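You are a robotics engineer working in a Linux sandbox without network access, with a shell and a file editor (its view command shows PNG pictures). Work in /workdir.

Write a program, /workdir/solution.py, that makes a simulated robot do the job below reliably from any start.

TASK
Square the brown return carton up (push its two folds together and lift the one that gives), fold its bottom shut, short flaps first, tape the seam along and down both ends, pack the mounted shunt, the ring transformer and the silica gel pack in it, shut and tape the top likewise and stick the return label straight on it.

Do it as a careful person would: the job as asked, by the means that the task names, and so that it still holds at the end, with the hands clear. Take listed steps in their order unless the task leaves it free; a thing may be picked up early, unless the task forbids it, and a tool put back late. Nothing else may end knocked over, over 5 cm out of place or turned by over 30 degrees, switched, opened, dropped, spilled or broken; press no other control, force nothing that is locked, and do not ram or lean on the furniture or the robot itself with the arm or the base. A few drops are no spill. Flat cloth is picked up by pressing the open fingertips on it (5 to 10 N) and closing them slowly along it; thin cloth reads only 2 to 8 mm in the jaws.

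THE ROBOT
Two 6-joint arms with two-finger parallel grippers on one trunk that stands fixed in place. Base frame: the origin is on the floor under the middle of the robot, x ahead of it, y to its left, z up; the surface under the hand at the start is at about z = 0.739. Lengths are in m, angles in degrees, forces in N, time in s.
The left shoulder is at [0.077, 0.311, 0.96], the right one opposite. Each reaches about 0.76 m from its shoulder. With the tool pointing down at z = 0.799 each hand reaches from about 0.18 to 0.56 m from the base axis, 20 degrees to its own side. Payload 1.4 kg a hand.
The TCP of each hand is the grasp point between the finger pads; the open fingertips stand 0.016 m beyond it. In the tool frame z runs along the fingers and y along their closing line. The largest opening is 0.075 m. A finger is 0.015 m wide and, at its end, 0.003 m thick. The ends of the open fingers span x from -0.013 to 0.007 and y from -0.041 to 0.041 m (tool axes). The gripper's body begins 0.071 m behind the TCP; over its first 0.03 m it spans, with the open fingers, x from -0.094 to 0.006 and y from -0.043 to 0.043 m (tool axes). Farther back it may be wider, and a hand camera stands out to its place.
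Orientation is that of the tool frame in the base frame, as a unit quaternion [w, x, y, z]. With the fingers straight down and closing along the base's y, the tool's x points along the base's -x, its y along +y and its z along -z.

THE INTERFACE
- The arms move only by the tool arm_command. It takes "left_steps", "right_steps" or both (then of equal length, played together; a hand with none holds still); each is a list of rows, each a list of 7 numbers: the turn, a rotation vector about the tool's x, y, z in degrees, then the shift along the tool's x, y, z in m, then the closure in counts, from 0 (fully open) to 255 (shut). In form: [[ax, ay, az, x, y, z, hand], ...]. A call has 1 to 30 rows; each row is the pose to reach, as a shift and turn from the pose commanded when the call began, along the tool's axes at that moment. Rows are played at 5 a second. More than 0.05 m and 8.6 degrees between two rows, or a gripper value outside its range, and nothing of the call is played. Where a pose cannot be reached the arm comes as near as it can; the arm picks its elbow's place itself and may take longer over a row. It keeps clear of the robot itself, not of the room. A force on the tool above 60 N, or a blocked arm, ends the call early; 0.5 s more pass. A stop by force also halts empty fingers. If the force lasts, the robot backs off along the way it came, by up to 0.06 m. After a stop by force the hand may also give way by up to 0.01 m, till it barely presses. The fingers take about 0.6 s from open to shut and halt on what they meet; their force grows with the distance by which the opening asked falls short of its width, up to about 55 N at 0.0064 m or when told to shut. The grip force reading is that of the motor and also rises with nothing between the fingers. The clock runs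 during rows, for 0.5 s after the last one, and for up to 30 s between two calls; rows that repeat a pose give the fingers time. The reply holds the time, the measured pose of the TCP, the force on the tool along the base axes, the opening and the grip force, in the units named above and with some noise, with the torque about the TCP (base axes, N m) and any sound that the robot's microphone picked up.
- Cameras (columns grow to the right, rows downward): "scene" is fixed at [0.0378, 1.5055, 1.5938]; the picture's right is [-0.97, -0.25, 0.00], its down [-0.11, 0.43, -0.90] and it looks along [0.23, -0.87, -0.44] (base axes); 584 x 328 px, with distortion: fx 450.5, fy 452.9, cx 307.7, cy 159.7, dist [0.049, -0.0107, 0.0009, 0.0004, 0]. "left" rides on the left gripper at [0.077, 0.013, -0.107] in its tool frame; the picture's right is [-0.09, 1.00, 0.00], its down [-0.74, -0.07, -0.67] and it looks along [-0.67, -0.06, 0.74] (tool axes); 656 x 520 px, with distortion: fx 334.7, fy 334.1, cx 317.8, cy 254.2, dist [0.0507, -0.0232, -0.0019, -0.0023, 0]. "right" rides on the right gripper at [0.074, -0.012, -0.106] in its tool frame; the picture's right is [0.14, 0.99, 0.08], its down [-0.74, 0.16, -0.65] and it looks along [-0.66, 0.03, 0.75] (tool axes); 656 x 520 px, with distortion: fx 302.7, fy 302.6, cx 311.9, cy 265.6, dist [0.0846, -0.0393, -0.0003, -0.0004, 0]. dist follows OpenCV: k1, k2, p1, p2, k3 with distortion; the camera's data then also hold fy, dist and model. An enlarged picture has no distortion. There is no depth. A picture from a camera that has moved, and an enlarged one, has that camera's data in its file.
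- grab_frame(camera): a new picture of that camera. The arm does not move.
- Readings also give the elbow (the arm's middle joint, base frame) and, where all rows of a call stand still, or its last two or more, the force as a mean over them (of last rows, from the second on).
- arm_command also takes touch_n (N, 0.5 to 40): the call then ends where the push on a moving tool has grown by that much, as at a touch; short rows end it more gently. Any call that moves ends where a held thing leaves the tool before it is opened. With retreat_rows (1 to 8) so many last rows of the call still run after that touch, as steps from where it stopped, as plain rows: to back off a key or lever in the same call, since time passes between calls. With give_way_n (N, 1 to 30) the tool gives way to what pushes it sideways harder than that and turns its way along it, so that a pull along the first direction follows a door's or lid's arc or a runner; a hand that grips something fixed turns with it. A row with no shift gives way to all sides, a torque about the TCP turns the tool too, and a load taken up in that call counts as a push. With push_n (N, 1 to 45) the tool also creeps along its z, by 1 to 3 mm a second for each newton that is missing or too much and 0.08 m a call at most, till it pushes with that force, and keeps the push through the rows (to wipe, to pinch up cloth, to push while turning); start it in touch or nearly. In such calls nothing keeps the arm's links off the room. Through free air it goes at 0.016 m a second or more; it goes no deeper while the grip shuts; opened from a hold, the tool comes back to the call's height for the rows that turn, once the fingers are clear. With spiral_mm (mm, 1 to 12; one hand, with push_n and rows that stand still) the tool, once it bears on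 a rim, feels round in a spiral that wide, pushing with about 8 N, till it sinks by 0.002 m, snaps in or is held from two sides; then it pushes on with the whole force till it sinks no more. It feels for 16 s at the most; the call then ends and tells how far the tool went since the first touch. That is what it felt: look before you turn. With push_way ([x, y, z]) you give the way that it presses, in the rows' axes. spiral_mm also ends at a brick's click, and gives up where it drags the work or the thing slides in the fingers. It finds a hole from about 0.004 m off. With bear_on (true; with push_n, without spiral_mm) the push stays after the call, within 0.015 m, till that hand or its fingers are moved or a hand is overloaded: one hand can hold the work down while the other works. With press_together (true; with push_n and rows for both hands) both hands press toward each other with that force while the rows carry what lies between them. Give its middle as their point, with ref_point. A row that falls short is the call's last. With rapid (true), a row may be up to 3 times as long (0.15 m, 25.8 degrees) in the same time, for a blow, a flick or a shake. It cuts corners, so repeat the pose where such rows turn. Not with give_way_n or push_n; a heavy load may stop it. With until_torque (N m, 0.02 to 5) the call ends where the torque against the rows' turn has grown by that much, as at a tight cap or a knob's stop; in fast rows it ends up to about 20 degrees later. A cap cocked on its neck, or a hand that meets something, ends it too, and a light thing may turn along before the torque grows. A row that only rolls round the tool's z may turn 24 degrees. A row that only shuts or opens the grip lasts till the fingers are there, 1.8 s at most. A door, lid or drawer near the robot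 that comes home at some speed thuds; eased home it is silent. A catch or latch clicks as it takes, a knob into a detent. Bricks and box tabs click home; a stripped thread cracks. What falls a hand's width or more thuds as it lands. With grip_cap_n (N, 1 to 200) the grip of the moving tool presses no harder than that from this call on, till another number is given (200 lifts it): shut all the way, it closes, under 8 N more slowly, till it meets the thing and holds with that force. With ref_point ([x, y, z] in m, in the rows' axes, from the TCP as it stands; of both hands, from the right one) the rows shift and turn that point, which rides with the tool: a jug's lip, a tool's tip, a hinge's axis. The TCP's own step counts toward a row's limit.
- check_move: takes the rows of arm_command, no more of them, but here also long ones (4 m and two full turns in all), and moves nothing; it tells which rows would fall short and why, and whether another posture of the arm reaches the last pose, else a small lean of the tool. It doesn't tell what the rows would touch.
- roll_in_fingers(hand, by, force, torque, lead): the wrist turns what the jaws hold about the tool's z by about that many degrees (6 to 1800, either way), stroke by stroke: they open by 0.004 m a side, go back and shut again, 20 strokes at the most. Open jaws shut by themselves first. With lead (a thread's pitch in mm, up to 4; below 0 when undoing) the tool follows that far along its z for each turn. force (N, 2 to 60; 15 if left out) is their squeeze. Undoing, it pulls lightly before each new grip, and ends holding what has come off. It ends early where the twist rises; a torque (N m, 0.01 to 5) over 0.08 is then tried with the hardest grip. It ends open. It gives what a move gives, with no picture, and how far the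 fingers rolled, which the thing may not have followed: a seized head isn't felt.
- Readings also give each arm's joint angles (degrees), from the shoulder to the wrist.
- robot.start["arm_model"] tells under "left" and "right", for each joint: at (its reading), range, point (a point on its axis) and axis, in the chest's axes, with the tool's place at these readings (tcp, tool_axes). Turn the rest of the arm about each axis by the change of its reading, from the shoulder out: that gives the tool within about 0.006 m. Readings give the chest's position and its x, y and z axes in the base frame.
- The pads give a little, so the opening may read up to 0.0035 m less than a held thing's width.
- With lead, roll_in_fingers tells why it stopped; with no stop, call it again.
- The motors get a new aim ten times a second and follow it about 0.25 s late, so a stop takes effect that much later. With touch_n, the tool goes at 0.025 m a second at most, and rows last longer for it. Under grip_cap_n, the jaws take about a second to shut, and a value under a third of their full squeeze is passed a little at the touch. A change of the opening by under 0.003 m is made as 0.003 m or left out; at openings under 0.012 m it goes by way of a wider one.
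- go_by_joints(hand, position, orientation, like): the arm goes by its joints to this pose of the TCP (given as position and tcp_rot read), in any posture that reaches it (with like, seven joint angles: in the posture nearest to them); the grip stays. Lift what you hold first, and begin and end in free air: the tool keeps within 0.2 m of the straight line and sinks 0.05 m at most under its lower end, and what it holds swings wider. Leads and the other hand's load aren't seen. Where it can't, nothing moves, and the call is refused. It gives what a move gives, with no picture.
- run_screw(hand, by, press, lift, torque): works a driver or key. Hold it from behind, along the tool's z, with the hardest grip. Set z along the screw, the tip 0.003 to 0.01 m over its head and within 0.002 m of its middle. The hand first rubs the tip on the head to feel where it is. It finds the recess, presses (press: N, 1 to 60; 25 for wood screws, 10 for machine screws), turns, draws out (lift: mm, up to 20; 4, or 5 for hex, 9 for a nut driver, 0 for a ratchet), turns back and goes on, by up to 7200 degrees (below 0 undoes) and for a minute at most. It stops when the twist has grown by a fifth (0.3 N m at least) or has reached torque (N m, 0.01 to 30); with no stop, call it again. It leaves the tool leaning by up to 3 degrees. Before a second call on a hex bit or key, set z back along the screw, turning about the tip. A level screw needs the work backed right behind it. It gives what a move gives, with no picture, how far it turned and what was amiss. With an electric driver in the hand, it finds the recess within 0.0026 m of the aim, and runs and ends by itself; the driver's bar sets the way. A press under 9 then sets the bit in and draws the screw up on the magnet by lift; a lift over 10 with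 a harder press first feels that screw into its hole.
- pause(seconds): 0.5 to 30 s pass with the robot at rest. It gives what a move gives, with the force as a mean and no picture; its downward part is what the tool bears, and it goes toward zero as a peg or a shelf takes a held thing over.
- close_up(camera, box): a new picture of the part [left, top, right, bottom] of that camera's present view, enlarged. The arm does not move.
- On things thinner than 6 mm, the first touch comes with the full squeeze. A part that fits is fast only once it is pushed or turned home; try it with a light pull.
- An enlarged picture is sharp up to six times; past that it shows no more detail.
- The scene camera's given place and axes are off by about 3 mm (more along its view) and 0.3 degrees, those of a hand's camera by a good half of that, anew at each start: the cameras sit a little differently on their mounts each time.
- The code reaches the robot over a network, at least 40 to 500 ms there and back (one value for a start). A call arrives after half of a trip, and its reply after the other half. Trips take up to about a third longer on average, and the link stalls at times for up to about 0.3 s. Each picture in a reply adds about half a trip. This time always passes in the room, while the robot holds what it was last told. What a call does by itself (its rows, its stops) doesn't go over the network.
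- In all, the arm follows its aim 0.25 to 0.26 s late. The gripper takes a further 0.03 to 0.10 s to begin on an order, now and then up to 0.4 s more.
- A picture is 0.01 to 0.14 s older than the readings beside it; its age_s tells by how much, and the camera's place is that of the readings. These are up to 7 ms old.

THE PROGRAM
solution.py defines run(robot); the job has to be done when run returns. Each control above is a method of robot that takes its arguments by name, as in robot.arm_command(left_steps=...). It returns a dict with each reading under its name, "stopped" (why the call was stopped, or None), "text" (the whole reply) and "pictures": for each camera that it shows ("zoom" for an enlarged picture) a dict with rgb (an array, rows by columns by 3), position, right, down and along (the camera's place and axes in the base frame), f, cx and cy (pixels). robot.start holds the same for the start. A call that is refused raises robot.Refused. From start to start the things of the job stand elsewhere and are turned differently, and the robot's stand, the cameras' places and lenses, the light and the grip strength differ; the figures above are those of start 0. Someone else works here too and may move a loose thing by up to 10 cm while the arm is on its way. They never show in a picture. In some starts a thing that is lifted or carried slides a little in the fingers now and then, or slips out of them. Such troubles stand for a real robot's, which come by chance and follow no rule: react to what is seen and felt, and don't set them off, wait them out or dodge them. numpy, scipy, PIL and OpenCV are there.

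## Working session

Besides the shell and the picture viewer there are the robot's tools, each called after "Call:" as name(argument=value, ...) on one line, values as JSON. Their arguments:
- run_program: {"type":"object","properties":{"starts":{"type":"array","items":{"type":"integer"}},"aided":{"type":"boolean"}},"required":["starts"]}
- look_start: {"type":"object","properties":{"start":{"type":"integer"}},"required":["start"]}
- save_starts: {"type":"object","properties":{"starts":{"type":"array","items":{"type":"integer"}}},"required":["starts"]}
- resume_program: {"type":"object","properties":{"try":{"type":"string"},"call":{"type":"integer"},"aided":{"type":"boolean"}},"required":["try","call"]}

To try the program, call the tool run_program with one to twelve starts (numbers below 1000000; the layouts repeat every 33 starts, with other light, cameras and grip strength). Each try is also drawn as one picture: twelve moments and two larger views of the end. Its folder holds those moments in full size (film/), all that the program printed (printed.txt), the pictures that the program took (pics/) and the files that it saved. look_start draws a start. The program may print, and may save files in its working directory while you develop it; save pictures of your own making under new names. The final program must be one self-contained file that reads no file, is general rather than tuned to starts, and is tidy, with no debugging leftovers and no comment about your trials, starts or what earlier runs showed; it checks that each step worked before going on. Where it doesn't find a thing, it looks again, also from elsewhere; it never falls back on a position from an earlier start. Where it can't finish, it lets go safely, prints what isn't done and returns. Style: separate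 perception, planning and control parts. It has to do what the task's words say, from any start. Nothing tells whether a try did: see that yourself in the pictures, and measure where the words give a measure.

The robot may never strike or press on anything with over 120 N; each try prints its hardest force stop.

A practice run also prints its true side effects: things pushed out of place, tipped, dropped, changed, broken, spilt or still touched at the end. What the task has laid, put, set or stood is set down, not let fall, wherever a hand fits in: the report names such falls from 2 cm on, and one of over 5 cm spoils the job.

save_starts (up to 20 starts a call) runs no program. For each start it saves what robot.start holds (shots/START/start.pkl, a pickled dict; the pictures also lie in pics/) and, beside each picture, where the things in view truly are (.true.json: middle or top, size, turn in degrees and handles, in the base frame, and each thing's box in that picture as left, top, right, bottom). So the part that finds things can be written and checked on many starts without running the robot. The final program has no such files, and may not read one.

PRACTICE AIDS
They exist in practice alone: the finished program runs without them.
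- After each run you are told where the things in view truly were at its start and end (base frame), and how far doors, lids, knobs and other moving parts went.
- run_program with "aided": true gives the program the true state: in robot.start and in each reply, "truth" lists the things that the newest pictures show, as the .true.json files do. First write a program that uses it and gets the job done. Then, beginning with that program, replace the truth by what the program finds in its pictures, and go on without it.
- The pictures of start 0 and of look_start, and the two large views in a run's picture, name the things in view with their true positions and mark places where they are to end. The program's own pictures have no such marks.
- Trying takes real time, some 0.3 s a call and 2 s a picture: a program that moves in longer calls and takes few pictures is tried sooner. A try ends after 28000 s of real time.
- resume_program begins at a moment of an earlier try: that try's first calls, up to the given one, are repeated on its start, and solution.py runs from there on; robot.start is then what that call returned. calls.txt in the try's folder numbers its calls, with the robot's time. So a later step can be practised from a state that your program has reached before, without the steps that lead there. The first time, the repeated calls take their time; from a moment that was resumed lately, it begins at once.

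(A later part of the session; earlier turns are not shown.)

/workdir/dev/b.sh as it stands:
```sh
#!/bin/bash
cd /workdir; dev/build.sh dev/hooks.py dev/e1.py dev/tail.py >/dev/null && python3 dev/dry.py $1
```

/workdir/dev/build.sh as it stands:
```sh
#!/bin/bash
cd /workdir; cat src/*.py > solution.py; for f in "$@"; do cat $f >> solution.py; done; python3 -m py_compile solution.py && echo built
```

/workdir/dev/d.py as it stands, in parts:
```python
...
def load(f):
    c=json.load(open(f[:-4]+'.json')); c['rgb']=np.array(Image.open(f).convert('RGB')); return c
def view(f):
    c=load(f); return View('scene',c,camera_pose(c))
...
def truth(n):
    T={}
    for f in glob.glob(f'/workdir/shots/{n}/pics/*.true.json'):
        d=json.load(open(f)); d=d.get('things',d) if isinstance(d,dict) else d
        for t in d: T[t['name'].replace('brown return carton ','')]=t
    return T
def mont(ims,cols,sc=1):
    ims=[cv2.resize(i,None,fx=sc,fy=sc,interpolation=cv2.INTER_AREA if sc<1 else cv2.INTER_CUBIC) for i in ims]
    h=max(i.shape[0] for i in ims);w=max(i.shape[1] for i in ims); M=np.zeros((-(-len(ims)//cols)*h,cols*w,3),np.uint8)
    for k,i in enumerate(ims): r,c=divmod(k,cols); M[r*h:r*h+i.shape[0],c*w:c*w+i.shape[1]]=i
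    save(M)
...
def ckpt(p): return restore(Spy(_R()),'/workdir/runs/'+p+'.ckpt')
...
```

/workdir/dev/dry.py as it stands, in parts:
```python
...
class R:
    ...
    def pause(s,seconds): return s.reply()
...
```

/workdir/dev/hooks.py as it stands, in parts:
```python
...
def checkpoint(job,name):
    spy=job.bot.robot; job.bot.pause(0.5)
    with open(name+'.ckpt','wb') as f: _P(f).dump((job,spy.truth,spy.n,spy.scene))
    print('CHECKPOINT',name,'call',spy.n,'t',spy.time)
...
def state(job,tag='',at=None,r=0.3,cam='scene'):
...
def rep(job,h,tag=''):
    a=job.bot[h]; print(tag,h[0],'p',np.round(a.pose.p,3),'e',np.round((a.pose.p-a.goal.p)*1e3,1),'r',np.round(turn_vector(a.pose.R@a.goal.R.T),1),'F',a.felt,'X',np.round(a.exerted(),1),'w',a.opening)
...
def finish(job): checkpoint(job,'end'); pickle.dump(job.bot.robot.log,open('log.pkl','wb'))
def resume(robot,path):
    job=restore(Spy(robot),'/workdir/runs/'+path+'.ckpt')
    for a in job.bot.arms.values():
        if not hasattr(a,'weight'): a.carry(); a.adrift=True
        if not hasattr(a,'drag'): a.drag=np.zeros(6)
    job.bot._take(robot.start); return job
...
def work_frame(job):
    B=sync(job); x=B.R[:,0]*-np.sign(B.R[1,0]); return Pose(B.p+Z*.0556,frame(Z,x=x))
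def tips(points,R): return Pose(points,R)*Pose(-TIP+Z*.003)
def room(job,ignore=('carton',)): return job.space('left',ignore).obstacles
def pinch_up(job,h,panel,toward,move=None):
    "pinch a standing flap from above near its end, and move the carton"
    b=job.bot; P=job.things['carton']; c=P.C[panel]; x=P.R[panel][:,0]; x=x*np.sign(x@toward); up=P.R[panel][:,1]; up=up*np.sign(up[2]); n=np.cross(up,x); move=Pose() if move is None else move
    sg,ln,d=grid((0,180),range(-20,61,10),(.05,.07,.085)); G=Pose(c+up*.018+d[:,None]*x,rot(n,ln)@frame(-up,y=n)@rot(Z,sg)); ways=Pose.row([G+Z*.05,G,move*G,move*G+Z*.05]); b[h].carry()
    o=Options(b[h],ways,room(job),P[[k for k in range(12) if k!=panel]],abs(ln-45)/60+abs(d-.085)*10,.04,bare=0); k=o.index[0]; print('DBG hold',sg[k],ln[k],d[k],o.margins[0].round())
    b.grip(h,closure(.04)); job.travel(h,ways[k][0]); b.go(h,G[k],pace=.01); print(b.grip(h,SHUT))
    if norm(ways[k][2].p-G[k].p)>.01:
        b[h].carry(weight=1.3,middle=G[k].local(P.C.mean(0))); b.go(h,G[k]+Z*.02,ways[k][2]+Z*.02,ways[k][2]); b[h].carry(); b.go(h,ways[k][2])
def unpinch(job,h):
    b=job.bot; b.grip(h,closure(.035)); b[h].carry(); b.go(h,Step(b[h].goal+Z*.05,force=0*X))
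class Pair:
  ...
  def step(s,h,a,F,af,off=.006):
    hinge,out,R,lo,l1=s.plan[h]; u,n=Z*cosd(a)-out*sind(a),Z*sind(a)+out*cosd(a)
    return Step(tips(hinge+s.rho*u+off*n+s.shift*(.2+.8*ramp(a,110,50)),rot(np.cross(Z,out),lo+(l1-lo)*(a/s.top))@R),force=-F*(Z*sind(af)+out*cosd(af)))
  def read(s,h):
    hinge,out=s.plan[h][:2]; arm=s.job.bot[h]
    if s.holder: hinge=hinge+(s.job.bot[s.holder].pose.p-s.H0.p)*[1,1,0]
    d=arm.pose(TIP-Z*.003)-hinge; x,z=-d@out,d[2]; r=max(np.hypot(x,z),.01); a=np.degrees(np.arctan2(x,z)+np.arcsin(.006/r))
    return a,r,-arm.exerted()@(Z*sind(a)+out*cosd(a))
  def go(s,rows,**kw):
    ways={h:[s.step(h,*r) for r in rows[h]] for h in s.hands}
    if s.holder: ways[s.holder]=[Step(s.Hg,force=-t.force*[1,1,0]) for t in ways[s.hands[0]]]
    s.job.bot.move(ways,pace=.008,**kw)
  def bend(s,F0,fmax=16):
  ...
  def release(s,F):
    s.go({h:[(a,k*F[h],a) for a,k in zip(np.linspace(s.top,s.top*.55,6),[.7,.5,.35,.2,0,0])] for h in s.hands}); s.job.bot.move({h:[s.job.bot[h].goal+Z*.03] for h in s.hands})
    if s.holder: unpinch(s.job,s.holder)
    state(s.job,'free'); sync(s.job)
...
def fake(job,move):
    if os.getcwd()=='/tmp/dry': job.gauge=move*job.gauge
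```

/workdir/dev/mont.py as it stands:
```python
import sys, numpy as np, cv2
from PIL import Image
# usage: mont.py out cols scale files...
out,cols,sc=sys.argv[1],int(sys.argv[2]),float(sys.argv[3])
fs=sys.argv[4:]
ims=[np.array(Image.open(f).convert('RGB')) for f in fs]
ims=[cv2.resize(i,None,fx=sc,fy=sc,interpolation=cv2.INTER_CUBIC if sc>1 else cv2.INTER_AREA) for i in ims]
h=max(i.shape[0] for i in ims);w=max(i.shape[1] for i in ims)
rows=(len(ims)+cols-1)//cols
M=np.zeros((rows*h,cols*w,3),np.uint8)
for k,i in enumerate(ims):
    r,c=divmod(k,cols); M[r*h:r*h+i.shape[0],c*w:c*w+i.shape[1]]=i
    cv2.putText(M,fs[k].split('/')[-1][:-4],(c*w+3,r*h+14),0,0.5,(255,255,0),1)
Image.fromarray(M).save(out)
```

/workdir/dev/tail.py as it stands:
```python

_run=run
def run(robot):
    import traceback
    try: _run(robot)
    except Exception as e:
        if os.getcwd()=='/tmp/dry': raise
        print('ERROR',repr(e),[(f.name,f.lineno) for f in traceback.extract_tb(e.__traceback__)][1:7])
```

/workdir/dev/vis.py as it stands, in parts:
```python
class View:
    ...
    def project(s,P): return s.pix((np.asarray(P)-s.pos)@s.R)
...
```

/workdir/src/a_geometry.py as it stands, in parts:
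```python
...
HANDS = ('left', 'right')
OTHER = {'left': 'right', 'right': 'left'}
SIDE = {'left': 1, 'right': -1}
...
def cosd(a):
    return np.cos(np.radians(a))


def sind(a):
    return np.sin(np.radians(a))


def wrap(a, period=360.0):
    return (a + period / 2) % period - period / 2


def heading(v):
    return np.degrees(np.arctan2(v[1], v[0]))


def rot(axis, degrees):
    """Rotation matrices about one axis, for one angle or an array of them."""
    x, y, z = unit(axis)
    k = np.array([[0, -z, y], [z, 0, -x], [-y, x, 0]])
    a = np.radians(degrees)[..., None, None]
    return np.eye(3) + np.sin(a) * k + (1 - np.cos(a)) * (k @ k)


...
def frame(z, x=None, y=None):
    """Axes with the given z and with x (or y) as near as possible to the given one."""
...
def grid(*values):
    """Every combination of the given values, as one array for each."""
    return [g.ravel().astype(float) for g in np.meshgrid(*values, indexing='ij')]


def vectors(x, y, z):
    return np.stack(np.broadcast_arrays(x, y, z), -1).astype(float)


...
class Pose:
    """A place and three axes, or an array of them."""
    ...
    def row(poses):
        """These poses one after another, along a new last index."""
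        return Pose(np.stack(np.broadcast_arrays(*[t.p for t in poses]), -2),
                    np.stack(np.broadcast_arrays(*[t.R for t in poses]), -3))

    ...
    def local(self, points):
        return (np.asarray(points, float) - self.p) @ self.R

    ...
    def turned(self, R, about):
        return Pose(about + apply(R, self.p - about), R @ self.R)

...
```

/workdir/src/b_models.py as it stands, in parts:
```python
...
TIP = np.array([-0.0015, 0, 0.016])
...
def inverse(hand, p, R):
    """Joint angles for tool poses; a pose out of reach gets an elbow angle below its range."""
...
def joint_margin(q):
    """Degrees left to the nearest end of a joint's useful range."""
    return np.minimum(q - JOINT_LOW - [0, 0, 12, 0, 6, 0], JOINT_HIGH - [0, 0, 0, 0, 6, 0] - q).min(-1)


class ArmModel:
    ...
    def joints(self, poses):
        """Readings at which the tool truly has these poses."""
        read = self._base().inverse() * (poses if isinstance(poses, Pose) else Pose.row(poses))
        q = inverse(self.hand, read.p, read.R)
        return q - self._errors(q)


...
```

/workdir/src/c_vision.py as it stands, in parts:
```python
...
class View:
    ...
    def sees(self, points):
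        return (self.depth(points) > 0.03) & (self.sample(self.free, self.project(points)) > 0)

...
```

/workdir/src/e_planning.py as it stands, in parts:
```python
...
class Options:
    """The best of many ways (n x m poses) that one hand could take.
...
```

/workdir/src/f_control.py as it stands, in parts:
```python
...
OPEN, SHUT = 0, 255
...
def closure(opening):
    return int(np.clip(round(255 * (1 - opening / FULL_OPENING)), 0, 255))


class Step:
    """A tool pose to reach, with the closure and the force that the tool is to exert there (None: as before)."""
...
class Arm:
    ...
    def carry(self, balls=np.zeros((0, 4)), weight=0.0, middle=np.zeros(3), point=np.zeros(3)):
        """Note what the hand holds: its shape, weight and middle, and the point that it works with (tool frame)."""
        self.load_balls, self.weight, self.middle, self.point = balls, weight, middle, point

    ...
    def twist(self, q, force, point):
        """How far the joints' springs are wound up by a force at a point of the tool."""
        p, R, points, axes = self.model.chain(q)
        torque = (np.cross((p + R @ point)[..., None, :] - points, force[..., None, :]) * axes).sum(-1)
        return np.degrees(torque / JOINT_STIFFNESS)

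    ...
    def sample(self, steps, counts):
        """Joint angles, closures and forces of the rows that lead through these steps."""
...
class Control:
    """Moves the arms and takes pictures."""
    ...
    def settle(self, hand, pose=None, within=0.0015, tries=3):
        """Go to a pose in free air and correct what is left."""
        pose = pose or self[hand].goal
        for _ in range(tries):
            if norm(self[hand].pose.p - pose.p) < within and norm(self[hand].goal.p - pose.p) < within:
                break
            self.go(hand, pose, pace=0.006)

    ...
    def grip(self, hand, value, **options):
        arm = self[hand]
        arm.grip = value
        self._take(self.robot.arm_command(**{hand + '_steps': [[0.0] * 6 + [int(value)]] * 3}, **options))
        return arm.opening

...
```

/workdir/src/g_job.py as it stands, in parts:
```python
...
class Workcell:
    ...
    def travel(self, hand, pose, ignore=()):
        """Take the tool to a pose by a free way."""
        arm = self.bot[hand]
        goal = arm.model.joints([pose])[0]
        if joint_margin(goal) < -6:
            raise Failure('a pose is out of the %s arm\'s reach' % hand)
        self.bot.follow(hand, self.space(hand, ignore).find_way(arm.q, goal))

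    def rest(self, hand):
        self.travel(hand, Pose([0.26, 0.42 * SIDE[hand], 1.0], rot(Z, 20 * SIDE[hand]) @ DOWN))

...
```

View /workdir/dev/m.png

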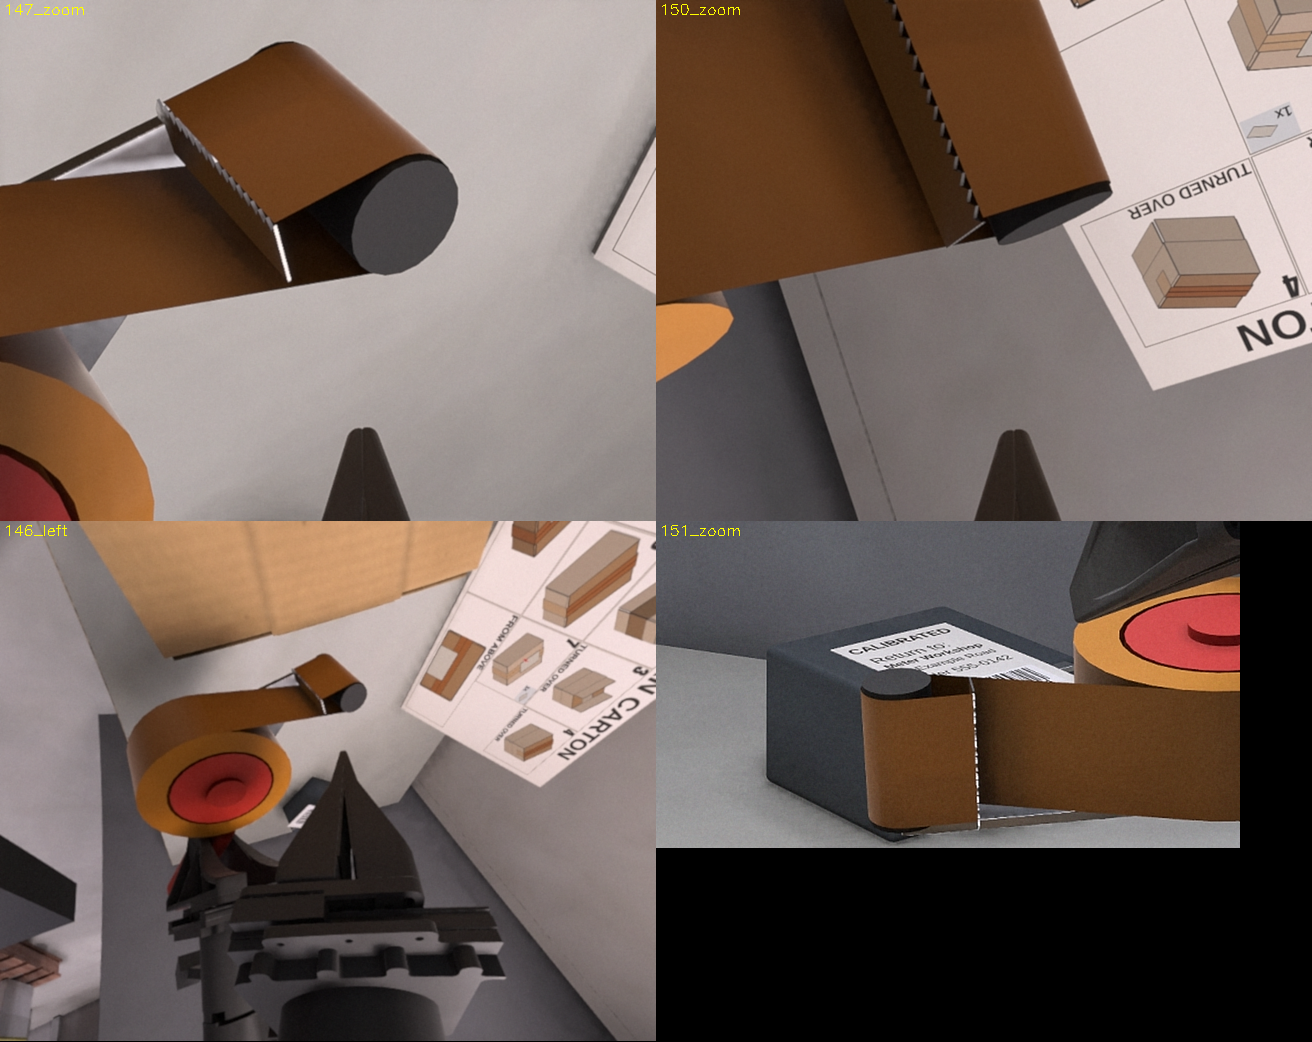

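```bash
cd /workdir && cat >> dev/hooks.py <<'E'
def hold_both(job,W,along,lean,F=18.,w=.06):
    "left fingers astride the seam; W.x points to the right/far end"
    b=job.bot; b['left'].carry(point=TIP); R=Pose.row([Pose(0*X,W.R@rot(Y,-float(lean))@frame(-Z,x=s*X)) for s in(1,-1)]).R
    ways=Pose.row([tips(W([along,0,z]),R) for z in(.075,.035,.004)]); o=Options(b['left'],ways,room(job),opening=w,forces=np.outer([0,.5,1],-F*Z)); print('DBG holdboth',o.index,o.margins.round().tolist()); w_=o.ways[0]
    b.grip('left',closure(w)); job.travel('left',w_[0]); b.settle('left'); state(job,'above')
    b.go('left',Step(w_[1],force=-.3*F*Z),pace=.006); state(job,'half'); rep(job,'left')
    b.go('left',Step(w_[2],force=-.7*F*Z),pace=.006); state(job,'down'); rep(job,'left')
    b.go('left',Step(w_[2],force=-F*Z),pace=.006); state(job,'held'); rep(job,'left')
E
cat > dev/e1.py <<'E'
def run(robot):
    job=resume(robot,'040_start9/end'); b=job.bot
    job.rest('right'); state(job); W=work_frame(job); W1=Pose([.41,0,W.p[2]],rot(Z,-40.))
    pinch_up(job,'left',6 if job.things['carton'].C[6][0]>job.things['carton'].C[4][0] else 4,-W.R[:,0],W1*W.inverse()); fake(job,W1*W.inverse()); unpinch(job,'left')
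    state(job); W=work_frame(job); checkpoint(job,'turned')
    p=Pair(job,W,0,93); F=p.bend(5.); b.pause(3); p.release(F); job.rest('right'); state(job); W=work_frame(job); checkpoint(job,'long')
    hold_both(job,W,-.01,20)
    finish(job)
E
dev/b.sh
```

```text
DBG hold 180.0 50.0 0.05 [  3. 110.  13.]
DBG pair [-21.  88.  20.] [ 55. 130.  27.] -0.06
DBG 0.0 -10.0 -10.0
DBG 0.0 45.0 45.0
  File "solution.py", line 1271, in run
    try: _run(robot)
  File "solution.py", line 1264, in run
    p=Pair(job,W,0,93); F=p.bend(5.); b.pause(3); p.release(F); job.rest('right'); state(job); W=work_frame(job); checkpoint(job,'long')
  File "solution.py", line 1222, in __init__
    for h in hands: b.grip(h,closure(w)); job.travel(h,s.step(h,0,0,0,.03).pose)
  File "solution.py", line 1012, in travel
    raise Failure('a pose is out of the %s arm\'s reach' % hand)
sol.Failure: a pose is out of the left arm's reach
```

```bash
cd /workdir && cat > dev/t.py <<'E'
exec(open('/workdir/dev/d.py').read())
def flapm(h,W,short,top,F=7):
    A=np.r_[0,np.linspace(0,top,6)]
    sp,lo,l1=grid((0,180),range(0,61,5),range(-25,50,5)); ok=(sp==180)|(lo>=30); sp,lo,l1=sp[ok],lo[ok],l1[ok]
    out=W.R@(-X*SIDE[h] if short else Y*SIDE[h]); hinge=W.p+out*(.112 if short else .077)
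    P=Pose.row([tips(hinge+.06*(Z*cosd(a)-out*sind(a))+(.03 if i==0 else .006)*(Z*sind(a)+out*cosd(a)),rot(np.cross(Z,out),lo+(l1-lo)*(a/top))@frame(-Z,x=out)@rot(Z,sp)) for i,a in enumerate(A)])
    m=joint_margin(inverse(h,P.p,P.R)).min(1); return int(m[sp==0].max()),int(m[sp==180].max())
for z in (.933,.861):
  for x,y in((.36,0),(.40,0),(.44,0)):
    for yaw in (0,-20,-40,-60,-90):
        W=Pose([x,y,z],rot(Z,float(yaw))); print(z,x,y,yaw,'short',[flapm(h,W,1,152) for h in HANDS],'long',[flapm(h,W,0,93) for h in HANDS])
E
python3 dev/t.py
```

```text
0.933 0.36 0 0 short [(25, 4), (-82, -66)] long [(32, -2), (32, -2)]
0.933 0.36 0 -20 short [(43, -24), (-61, -48)] long [(2, 5), (48, -29)]
0.933 0.36 0 -40 short [(47, -54), (-34, -25)] long [(-29, -11), (50, -55)]
0.933 0.36 0 -60 short [(47, -39), (-13, -4)] long [(-39, -29), (51, -42)]
0.933 0.36 0 -90 short [(25, 4), (25, 4)] long [(-68, -53), (32, -2)]
0.933 0.4 0 0 short [(33, -3), (-98, -81)] long [(28, 0), (28, 0)]
0.933 0.4 0 -20 short [(49, -31), (-78, -64)] long [(-4, -1), (48, -25)]
0.933 0.4 0 -40 short [(50, -59), (-51, -41)] long [(-30, -24), (53, -51)]
0.933 0.4 0 -60 short [(51, -35), (-28, -21)] long [(-55, -44), (54, -47)]
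0.933 0.4 0 -90 short [(23, 7), (23, 7)] long [(-84, -67), (36, -9)]
0.933 0.44 0 0 short [(37, -9), (-114, -97)] long [(27, 3), (27, 3)]
0.933 0.44 0 -20 short [(54, -36), (-95, -80)] long [(-21, -15), (46, -22)]
0.933 0.44 0 -40 short [(52, -59), (-68, -58)] long [(-46, -40), (59, -47)]
0.933 0.44 0 -60 short [(51, -32), (-37, -32)] long [(-72, -60), (58, -51)]
0.933 0.44 0 -90 short [(20, 9), (20, 9)] long [(-100, -83), (39, -14)]
0.861 0.36 0 0 short [(38, 4), (-68, -51)] long [(42, -2), (42, -2)]
0.861 0.36 0 -20 short [(47, -24), (-47, -32)] long [(19, 21), (51, -29)]
0.861 0.36 0 -40 short [(43, -54), (-27, -1)] long [(-1, 9), (49, -55)]
0.861 0.36 0 -60 short [(45, -39), (5, 13)] long [(-28, -5), (51, -42)]
0.861 0.36 0 -90 short [(38, 4), (38, 4)] long [(-54, -37), (42, -2)]
0.861 0.4 0 0 short [(43, -3), (-85, -67)] long [(39, 0), (39, 0)]
0.861 0.4 0 -20 short [(50, -31), (-64, -49)] long [(13, 15), (54, -25)]
0.861 0.4 0 -40 short [(48, -59), (-36, -25)] long [(-18, 0), (55, -51)]
0.861 0.4 0 -60 short [(51, -35), (-3, 6)] long [(-40, -28), (54, -47)]
0.861 0.4 0 -90 short [(36, 7), (36, 7)] long [(-70, -53), (46, -9)]
0.861 0.44 0 0 short [(47, -9), (-102, -83)] long [(37, 3), (37, 3)]
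0.861 0.44 0 -20 short [(53, -36), (-82, -66)] long [(4, 6), (53, -22)]
0.861 0.44 0 -40 short [(54, -59), (-54, -42)] long [(-31, -23), (57, -47)]
0.861 0.44 0 -60 short [(55, -32), (-20, -15)] long [(-58, -45), (56, -51)]
0.861 0.44 0 -90 short [(32, 9), (32, 9)] long [(-87, -69), (49, -14)]
```

```bash
cd /workdir && sed -i 's/Pose(\[.41,0,W.p\[2\]\],rot(Z,-40.))/Pose([.43,0,W.p[2]],rot(Z,-8.))/; s/pinch_up(job,.left.,6 if job.things\[.carton.\].C\[6\]\[0\]>job.things\[.carton.\].C\[4\]\[0\] else 4,-W.R\[:,0\]/pinch_up(job,"right",4,-W.R[:,0]/; s/unpinch(job,.left.)/unpinch(job,"right")/; s/job.rest(.right.); state(job); W=work_frame(job); W1/job.rest("left"); state(job); W=work_frame(job); W1/' dev/e1.py && dev/b.sh
```

```text
DBG hold 180.0 -10.0 0.085 [-22. 114.  40.]
  File "solution.py", line 1271, in run
    try: _run(robot)
  File "solution.py", line 1262, in run
    pinch_up(job,"right",4,-W.R[:,0],W1*W.inverse()); fake(job,W1*W.inverse()); unpinch(job,"right")
  File "solution.py", line 1203, in pinch_up
    b.grip(h,closure(.04)); job.travel(h,ways[k][0]); b.go(h,G[k],pace=.01); print(b.grip(h,SHUT))
  File "solution.py", line 1012, in travel
    raise Failure('a pose is out of the %s arm\'s reach' % hand)
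sol.Failure: a pose is out of the right arm's reach
```

```bash
cd /workdir && cat >> dev/hooks.py <<'E'
def turn_carton(job,xy,yaw,end=0,lift=.02):
    b=job.bot; W=work_frame(job); P=job.things['carton']; best=[]
    for h,panel,extra in itertools.product(HANDS,(4+4*end,6+4*end),(0,180)):
        c=P.C[panel]; x=P.R[panel][:,0]; up=P.R[panel][:,1]; up=up*np.sign(up[2]); n=np.cross(up,x); da=wrap(yaw+extra-heading(W.R[:,0]))
        sg,ln,d=grid((0,180),range(-50,51,10),(-.06,-.03,0,.03,.06)); G=Pose(c+up*.018+d[:,None]*x,rot(n,ln)@frame(-up,y=n)@rot(Z,sg))
        M=[Pose().turned(rot(Z,da*s),W.p)+s*np.r_[xy-W.p[:2],0] for s in np.linspace(0,1,5)]
        ways=Pose.row([G+Z*.045,G]+[m*G+Z*lift for m in M]+[M[-1]*G,M[-1]*G+Z*.045]); b[h].carry()
        o=Options(b[h],ways,room(job),P[[k for k in range(12) if k!=panel]],abs(ln)/200+abs(d)*3+abs(da)/300,.04,bare=0); best.append((o.score[0],h,o,M[-1]))
    _,h,o,M=max(best,key=lambda t:t[0]); w=o.ways[0]; print('DBG turn',h,o.margins[0].round()); job.rest(OTHER[h])
    b.grip(h,closure(.04)); job.travel(h,w[0]); b.go(h,w[1],pace=.01); print(b.grip(h,SHUT))
    b[h].carry(weight=1.3,middle=w[1].local(P.C.mean(0))); b.go(h,*w[2:8]); b[h].carry(); b.go(h,w[7]); unpinch(job,h); fake(job,M); state(job,'turned')
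E
cat > dev/e1.py <<'E'
def run(robot):
    job=resume(robot,'040_start9/end'); b=job.bot
    state(job); turn_carton(job,np.array([.43,0]),-8); W=work_frame(job); checkpoint(job,'turned')
    p=Pair(job,W,0,93); F=p.bend(5.); b.pause(3); p.release(F); job.rest('right'); state(job); W=work_frame(job); checkpoint(job,'long')
    hold_both(job,W,-.01,20)
    finish(job)
E
dev/b.sh
```

```text
DBG turn left [ 36. 110.  45.]
DBG pair [ 11. 133.  27.] [ 35. 144.  27.] -0.007
DBG 0.0 55.0 45.0
DBG 0.0 45.0 45.0
DBG holdboth [1] [[2.0, 115.0, inf]]
DRY OK t=76
```

```bash
cd /workdir && sed -i 's/hinge+s.rho\*u+off\*n/hinge+(s.rho-(.012*a\/90 if s.top<100 else 0))*u+off*n/' dev/hooks.py && cat > dev/t.py <<'E'
exec(open('/workdir/dev/d.py').read())
job=ckpt('040_start9/end'); a=job.bot['left']
for yaw in(-8,-30):
  W=Pose([.43,0,.933],rot(Z,float(yaw)))
  for lean in (-20,0,20,40):
    for s in (1,-1):
        P=tips(W([-.01,0,.004]),W.R@rot(Y,-float(lean))@frame(-Z,x=s*X)); q=a.model.joints([P,P+Z*.07]); print(yaw,lean,s,q.round().tolist(),a.twist(q[0],-18*Z,TIP).round())
E
python3 dev/t.py; dev/b.sh
```

```text
-8 -20 1 [[39.0, 65.0, 1.0, 120.0, 82.0, -151.0], [39.0, 59.0, -16.0, 126.0, 82.0, -151.0]] [0. 6. 3. 1. 1. 0.]
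-8 -20 -1 [[34.0, 71.0, -26.0, 115.0, 83.0, 25.0], [34.0, 64.0, -40.0, 121.0, 83.0, 25.0]] [ 0.  6.  2.  6.  4. -1.]
-8 0 1 [[43.0, 38.0, 61.0, 82.0, 92.0, -145.0], [43.0, 46.0, 30.0, 104.0, 92.0, -145.0]] [ 0.  6.  4.  4. -2.  0.]
-8 0 -1 [[37.0, 65.0, 3.0, 102.0, 92.0, 29.0], [37.0, 59.0, -14.0, 109.0, 92.0, 29.0]] [ 0.  6.  3.  1.  2. -0.]
-8 20 1 [[48.0, 22.0, 91.0, 51.0, 104.0, -142.0], [48.0, 21.0, 76.0, 67.0, 104.0, -142.0]] [ 0.  6.  4. 10. -6.  0.]
-8 20 -1 [[41.0, 37.0, 62.0, 64.0, 103.0, 32.0], [41.0, 44.0, 34.0, 86.0, 103.0, 32.0]] [ 0.  6.  4.  4. -1. -0.]
-8 40 1 [[53.0, 14.0, 114.0, 21.0, 119.0, -143.0], [53.0, 10.0, 103.0, 37.0, 119.0, -143.0]] [ 0.  6.  5. 15. -9.  0.]
-8 40 -1 [[46.0, 21.0, 93.0, 33.0, 115.0, 31.0], [46.0, 20.0, 78.0, 49.0, 115.0, 31.0]] [ 0.  6.  5. 11. -4. -0.]
-30 -20 1 [[39.0, 65.0, -1.0, 122.0, 89.0, -172.0], [39.0, 59.0, -17.0, 128.0, 89.0, -172.0]] [0. 6. 3. 2. 0. 0.]
-30 -20 -1 [[38.0, 71.0, -32.0, 116.0, 89.0, 7.0], [38.0, 65.0, -45.0, 122.0, 89.0, 7.0]] [ 0.  6.  2.  7.  1. -0.]
-30 0 1 [[40.0, 36.0, 64.0, 81.0, 92.0, -170.0], [40.0, 42.0, 38.0, 101.0, 92.0, -170.0]] [ 0.  6.  4.  4. -1.  0.]
-30 0 -1 [[39.0, 65.0, 1.0, 102.0, 92.0, 8.0], [39.0, 59.0, -16.0, 108.0, 92.0, 8.0]] [ 0.  6.  3.  1.  1. -0.]
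-30 20 1 [[42.0, 17.0, 99.0, 45.0, 96.0, -169.0], [42.0, 16.0, 84.0, 61.0, 96.0, -169.0]] [ 0.  6.  5. 13. -2.  0.]
-30 20 -1 [[40.0, 35.0, 66.0, 60.0, 95.0, 9.0], [40.0, 40.0, 41.0, 80.0, 95.0, 9.0]] [ 0.  6.  4.  5. -0. -0.]
-30 40 1 [[44.0, 7.0, 124.0, 10.0, 101.0, -169.0], [44.0, 2.0, 113.0, 26.0, 101.0, -169.0]] [ 0.  6.  5. 20. -3.  0.]
-30 40 -1 [[41.0, 16.0, 100.0, 25.0, 99.0, 9.0], [41.0, 15.0, 86.0, 40.0, 99.0, 9.0]] [ 0.  6.  5. 13. -1. -0.]
DBG turn left [ 36. 110.  45.]
DBG pair [ 15. 128.  12.] [ 31. 143.  29.] 0.023
DBG 180.0 55.0 40.0
DBG 0.0 40.0 40.0
DBG holdboth [1] [[2.0, 115.0, inf]]
DRY OK t=71
```

```bash
cd /workdir && sed -i 's/hold_both(job,W,-.01,20)/hold_both(job,W,-.02,32)/' dev/e1.py && dev/b.sh
```

```text
DBG turn left [ 36. 110.  45.]
DBG pair [ 15. 128.  12.] [ 31. 143.  29.] 0.023
DBG 180.0 55.0 40.0
DBG 0.0 40.0 40.0
DBG holdboth [1] [[27.0, 130.0, inf]]
DRY OK t=68
```

Call:
resume_program(try="040_start9", call=184, aided=true)

```text
start 9: the program ran to its end; ended at 522 s after 54 calls; force stops 0; side effects: ret carton back bottom is still touched; ret carton front bottom is still touched; picture: runs/041_start9/film.png
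truly, at the start (base frame, m): brown return carton middle [0.489, 0.125, 0.747], turned -80.0 degrees; mounted shunt middle [0.491, 0.417, 0.76], turned -88.0 degrees; brown return carton inside top [0.441, 0.117, 0.824], turned -80.0 degrees; ring transformer middle [0.707, 0.185, 0.764], turned -98.0 degrees; silica gel pack middle [0.705, 0.329, 0.761], turned 49.0 degrees; return label middle [0.583, -0.429, 0.821], turned -127.0 degrees; brown return carton back bottom flap middle [0.423, -0.038, 0.757], turned to 0.0 degrees (shut 90.0, open 0.0); brown return carton left bottom flap middle [0.395, 0.145, 0.754], turned to 0.0 degrees (shut 90.0, open 0.0); brown return carton front bottom flap middle [0.397, 0.109, 0.747], turned to 0.0 degrees (shut 90.0, open 0.0); brown return carton back wall middle [0.515, -0.022, 0.757], turned to 178.0 degrees (shut 90.0, open 0.0); brown return carton left wall middle [0.483, 0.16, 0.754], turned to 2.0 degrees (shut 90.0, open 0.0); brown return carton left top flap middle [0.572, 0.175, 0.754], turned to 0.0 degrees (shut 90.0, open 0.0); brown return carton back top flap middle [0.608, -0.006, 0.757], turned to 0.0 degrees (shut 90.0, open 0.0); brown return carton front top flap middle [0.582, 0.142, 0.747], turned to 0.0 degrees (shut 90.0, open 0.0); red tape gun middle [0.594, -0.266, 0.775], turned -14.0 degrees
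truly, at the end (base frame, m): brown return carton middle [0.425, -0.075, 0.877], turned -8.0 degrees; mounted shunt middle [0.491, 0.417, 0.76], turned -88.0 degrees; brown return carton inside top [0.435, 0.001, 0.927], turned -8.0 degrees; ring transformer middle [0.707, 0.185, 0.764], turned -98.0 degrees; silica gel pack middle [0.705, 0.329, 0.761], turned 49.0 degrees; return label middle [0.583, -0.429, 0.821], turned -127.0 degrees; brown return carton left bottom flap middle [0.365, 0.009, 0.927], turned to 92.8 degrees (shut 90.0, open 0.0); brown return carton back bottom flap middle [0.446, 0.039, 0.933], turned to 90.0 degrees (shut 90.0, open 0.0); brown return carton front bottom flap middle [0.43, -0.037, 0.933], turned to 90.4 degrees (shut 90.0, open 0.0); brown return carton right bottom flap middle [0.511, -0.007, 0.926], turned to 94.6 degrees (shut 90.0, open 0.0); brown return carton left wall middle [0.327, 0.016, 0.877], turned to 87.5 degrees (shut 90.0, open 0.0); brown return carton back wall middle [0.451, 0.077, 0.877], turned to 92.5 degrees (shut 90.0, open 0.0); brown return carton right wall middle [0.549, -0.014, 0.877], turned to 87.5 degrees (shut 90.0, open 0.0); brown return carton left top flap middle [0.327, 0.016, 0.787], turned to 0.0 degrees (shut 90.0, open 0.0); brown return carton back top flap middle [0.451, 0.077, 0.783], turned to 0.2 degrees (shut 90.0, open 0.0); brown return carton front top flap middle [0.425, -0.073, 0.783], turned to 2.1 degrees (shut 90.0, open 0.0)
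truly, parts that move: brown return carton back bottom flap turns from 90 (shut) to 0 (open) degrees: 0 at the start, 0 to 90.4 on the way, 90 at the end; brown return carton left bottom flap turns from 90 (shut) to 0 (open) degrees: 0 at the start, 0 to 156.5 on the way, 92.8 at the end; brown return carton front bottom flap turns from 90 (shut) to 0 (open) degrees: 0 at the start, -1.2 to 90.4 on the way, 90.4 at the end; brown return carton back wall turns from 90 (shut) to 0 (open) degrees: 178 at the start, 88.8 to 178 on the way, 92.5 at the end; brown return carton left wall turns from 90 (shut) to 0 (open) degrees: 2 at the start, 2 to 91.2 on the way, 87.5 at the end; brown return carton left top flap turns from 90 (shut) to 0 (open) degrees: 0 at the start, 0 to 0 on the way, 0 at the end; brown return carton back top flap turns from 90 (shut) to 0 (open) degrees: 0 at the start, 0 to 3.2 on the way, 0.2 at the end; brown return carton front top flap turns from 90 (shut) to 0 (open) degrees: 0 at the start, 0 to 2.1 on the way, 2.1 at the end
 Rw=87.4
CHECKPOINT turned call 196 t 447.4
DBG pair [ 14. 126.  12.] [ 34. 144.  27.] 0.034
DBG 180.0 55.0 40.0
DBG 0.0 45.0 45.0
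[(15, 5.0, 13, 62, 6), (15, 5.0, 13, 58, 5)]
[(30, 5.3, 28, 61, 7), (30, 5.3, 27, 57, 7)]
STATE [(45, 5.6, 42, 59, 7), (44, 5.7, 44, 55, 6)] [0.425, -0.073, 0.877] -8.0 90 Bb=42.0 Fb=41.2 Lb=92.8 Rb=94.6 Bt=1.3 Ft=0.9 Lt=0.0 Bw=92.5 Lw=87.5 Rw=87.5
[(59, 5.9, 57, 57, 7), (61, 5.7, 57, 54, 7)]
[(74, 6.1, 72, 54, 6), (74, 6.2, 72, 53, 6)]
STATE [(89, 6.4, 88, 52, 6), (89, 6.4, 87, 51, 5)] [0.425, -0.073, 0.877] -8.0 90 Bb=90.4 Fb=90.4 Lb=92.8 Rb=94.6 Bt=1.4 Ft=0.7 Rt=-0.0 Bw=92.5 Lw=87.5 Rw=87.5
[(93, 6.5, 88, 50, 8), (93, 6.6, 88, 51, 7)]
[(93, 7.1, 88, 50, 8), (93, 7.3, 88, 52, 9)]
STATE [(93, 7.7, 89, 50, 9), (93, 8.0, 88, 52, 9)] [0.425, -0.073, 0.877] -8.0 90 Bb=90.4 Fb=90.4 Lb=92.8 Rb=94.6 Bt=1.5 Ft=0.7 Rt=-0.0 Bw=92.5 Lw=87.5 Rw=87.5
[(93, 8.3, 89, 50, 9), (93, 8.6, 89, 53, 11)]
[(93, 8.8, 89, 50, 10), (93, 9.2, 89, 52, 10)]
STATE [(93, 9.4, 89, 50, 10), (93, 9.8, 89, 51, 11)] [0.425, -0.073, 0.877] -8.0 90 Bb=90.4 Fb=90.4 Lb=92.8 Rb=94.6 Bt=1.4 Ft=0.7 Rt=-0.0 Bw=92.5 Lw=87.5 Rw=87.5
[(93, 9.9, 89, 50, 11), (93, 10.3, 89, 52, 11)]
[(93, 10.4, 89, 50, 11), (93, 10.9, 89, 51, 12)]
STATE bent [0.425, -0.073, 0.877] -8.0 90 Bb=90.4 Fb=90.4 Lb=92.8 Rb=94.6 Bt=1.5 Ft=0.7 Rt=-0.0 Bw=92.5 Lw=87.5 Rw=87.5
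STATE free [0.425, -0.072, 0.877] -8.0 90 Bb=53.3 Fb=53.3 Lb=92.8 Rb=94.6 Bt=1.7 Ft=0.5 Lt=0.0 Bw=92.5 Lw=87.5 Rw=87.5
STATE  [0.425, -0.072, 0.877] -8.0 90 Bb=53.3 Fb=53.3 Lb=92.8 Rb=94.6 Bt=1.7 Lt=0.0 Rt=-0.0 Bw=92.5 Lw=87.5 Rw=87.5
CHECKPOINT long call 227 t 503.9
DBG holdboth [1] [[26.0, 136.0, inf]]
STATE above [0.425, -0.072, 0.877] -8.0 90 Bb=53.3 Fb=53.3 Lb=92.8 Rb=94.6 Bt=1.7 Ft=0.5 Lt=0.0 Bw=92.5 Lw=87.5 Rw=87.5
STATE half [0.425, -0.073, 0.877] -8.0 90 Bb=63.0 Fb=69.6 Lb=92.8 Rb=94.6 Bt=1.0 Ft=1.2 Lt=0.0 Bw=92.5 Lw=87.5 Rw=87.5
 l p [0.406 0.006 0.974] e [-4.5  5.2 -3.4] r [1.5 1.3 0.1] F [ 1.6 -3.1  6.8] X [ 1.3 -0.8 -6.9] w 0.0595
STATE down [0.425, -0.075, 0.877] -8.0 90 Bb=89.8 Fb=90.4 Lb=92.8 Rb=94.6 Bt=0.3 Ft=2.1 Lt=0.0 Bw=92.5 Lw=87.5 Rw=87.5
 l p [0.405 0.004 0.95 ] e [-5.6  3.5  4. ] r [ 0.5  1.2 -0.1] F [-1.7  0.6 18.8] X [  3.8  -0.8 -18.9] w 0.0586
STATE held [0.425, -0.075, 0.877] -8.0 90 Bb=90.0 Fb=90.4 Lb=92.8 Rb=94.6 Bt=0.2 Ft=2.1 Lt=0.0 Bw=92.5 Lw=87.5 Rw=87.5
 l p [0.403 0.005 0.948] e [-7.4  4.8  1.8] r [ 0.7  1.4 -0.1] F [-2.9  1.7 21.7] X [  2.7   0.2 -21.4] w 0.0586
CHECKPOINT end call 238 t 521.9
```

```bash
cd /workdir
ls runs/041_start9/film; python3 dev/mont.py dev/m.png 2 0.7 $(ls runs/041_start9/film/* | tail -2)
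```

```text
00_311s.png
01_328s.png
02_346s.png
03_365s.png
04_389s.png
05_410s.png
06_410s.png
07_432s.png
08_457s.png
09_482s.png
10_512s.png
11_522s.png
```

View /workdir/dev/m.png

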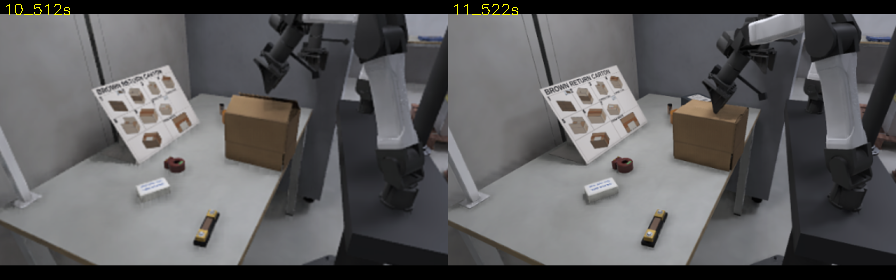

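```bash
cd /workdir && cat >> dev/d.py <<'E'
def ortho(v,z,x0=.1,x1=.95,y0=-.8,y1=.7,res=.004):
    xs=np.arange(x1,x0,-res); ys=np.arange(y1,y0,-res); P=vectors(xs[:,None],ys[None],z); px=v.project(P)
    return v.sample(v.rgb,px),v.sees(P),(lambda p:(int((y1-p[1])/res),int((x1-p[0])/res)))
def start_views(n):
    class R: start=pickle.load(open(f'/workdir/shots/{n}/start.pkl','rb'))
    b=Control(R); return b,{c:b.view(c,R.start['pictures'][c]) for c in('scene','left','right')}
E
cat > dev/t.py <<'E'
exec(open('/workdir/dev/d.py').read())
ims=[]
for n in range(33):
    T=truth(n); z=T['brown return carton']['foot_top_z'][0]; b,V=start_views(n); im=None
    for c in('scene','left','right'):
        o,m,f=ortho(V[c],z); im=o.copy() if im is None else np.where(m[...,None],o,im)
    im=np.ascontiguousarray(im)
    for x in(.2,.3,.5,.7): cv2.line(im,f((x,.7)),f((x,-.8)),(0,255,0),1)
    cv2.line(im,f((.1,0)),f((.95,0)),(0,255,0),1); cv2.putText(im,str(n),(3,15),0,.5,(255,255,0),1); ims.append(im)
mont(ims,5)
E
python3 dev/t.py
```

```text
Traceback (most recent call last):
  File "/workdir/dev/t.py", line 4, in <module>
    T=truth(n); z=T['brown return carton']['foot_top_z'][0]; b,V=start_views(n); im=None
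                  ~^^^^^^^^^^^^^^^^^^^^^^^
KeyError: 'brown return carton'
```

View /workdir/dev/m.png

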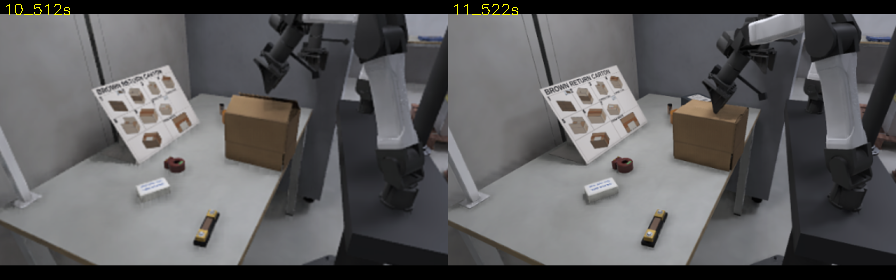

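```bash
cd /workdir && cat >> dev/d.py <<'E'
def table_z(n): return min(t['foot_top_z'][0] for t in truth(n).values() if 'foot_top_z' in t)
E
sed -i "s/z=T\['brown return carton'\]\['foot_top_z'\]\[0\]/z=table_z(n)/" dev/t.py; python3 dev/t.py
```

```text
(no output)
```

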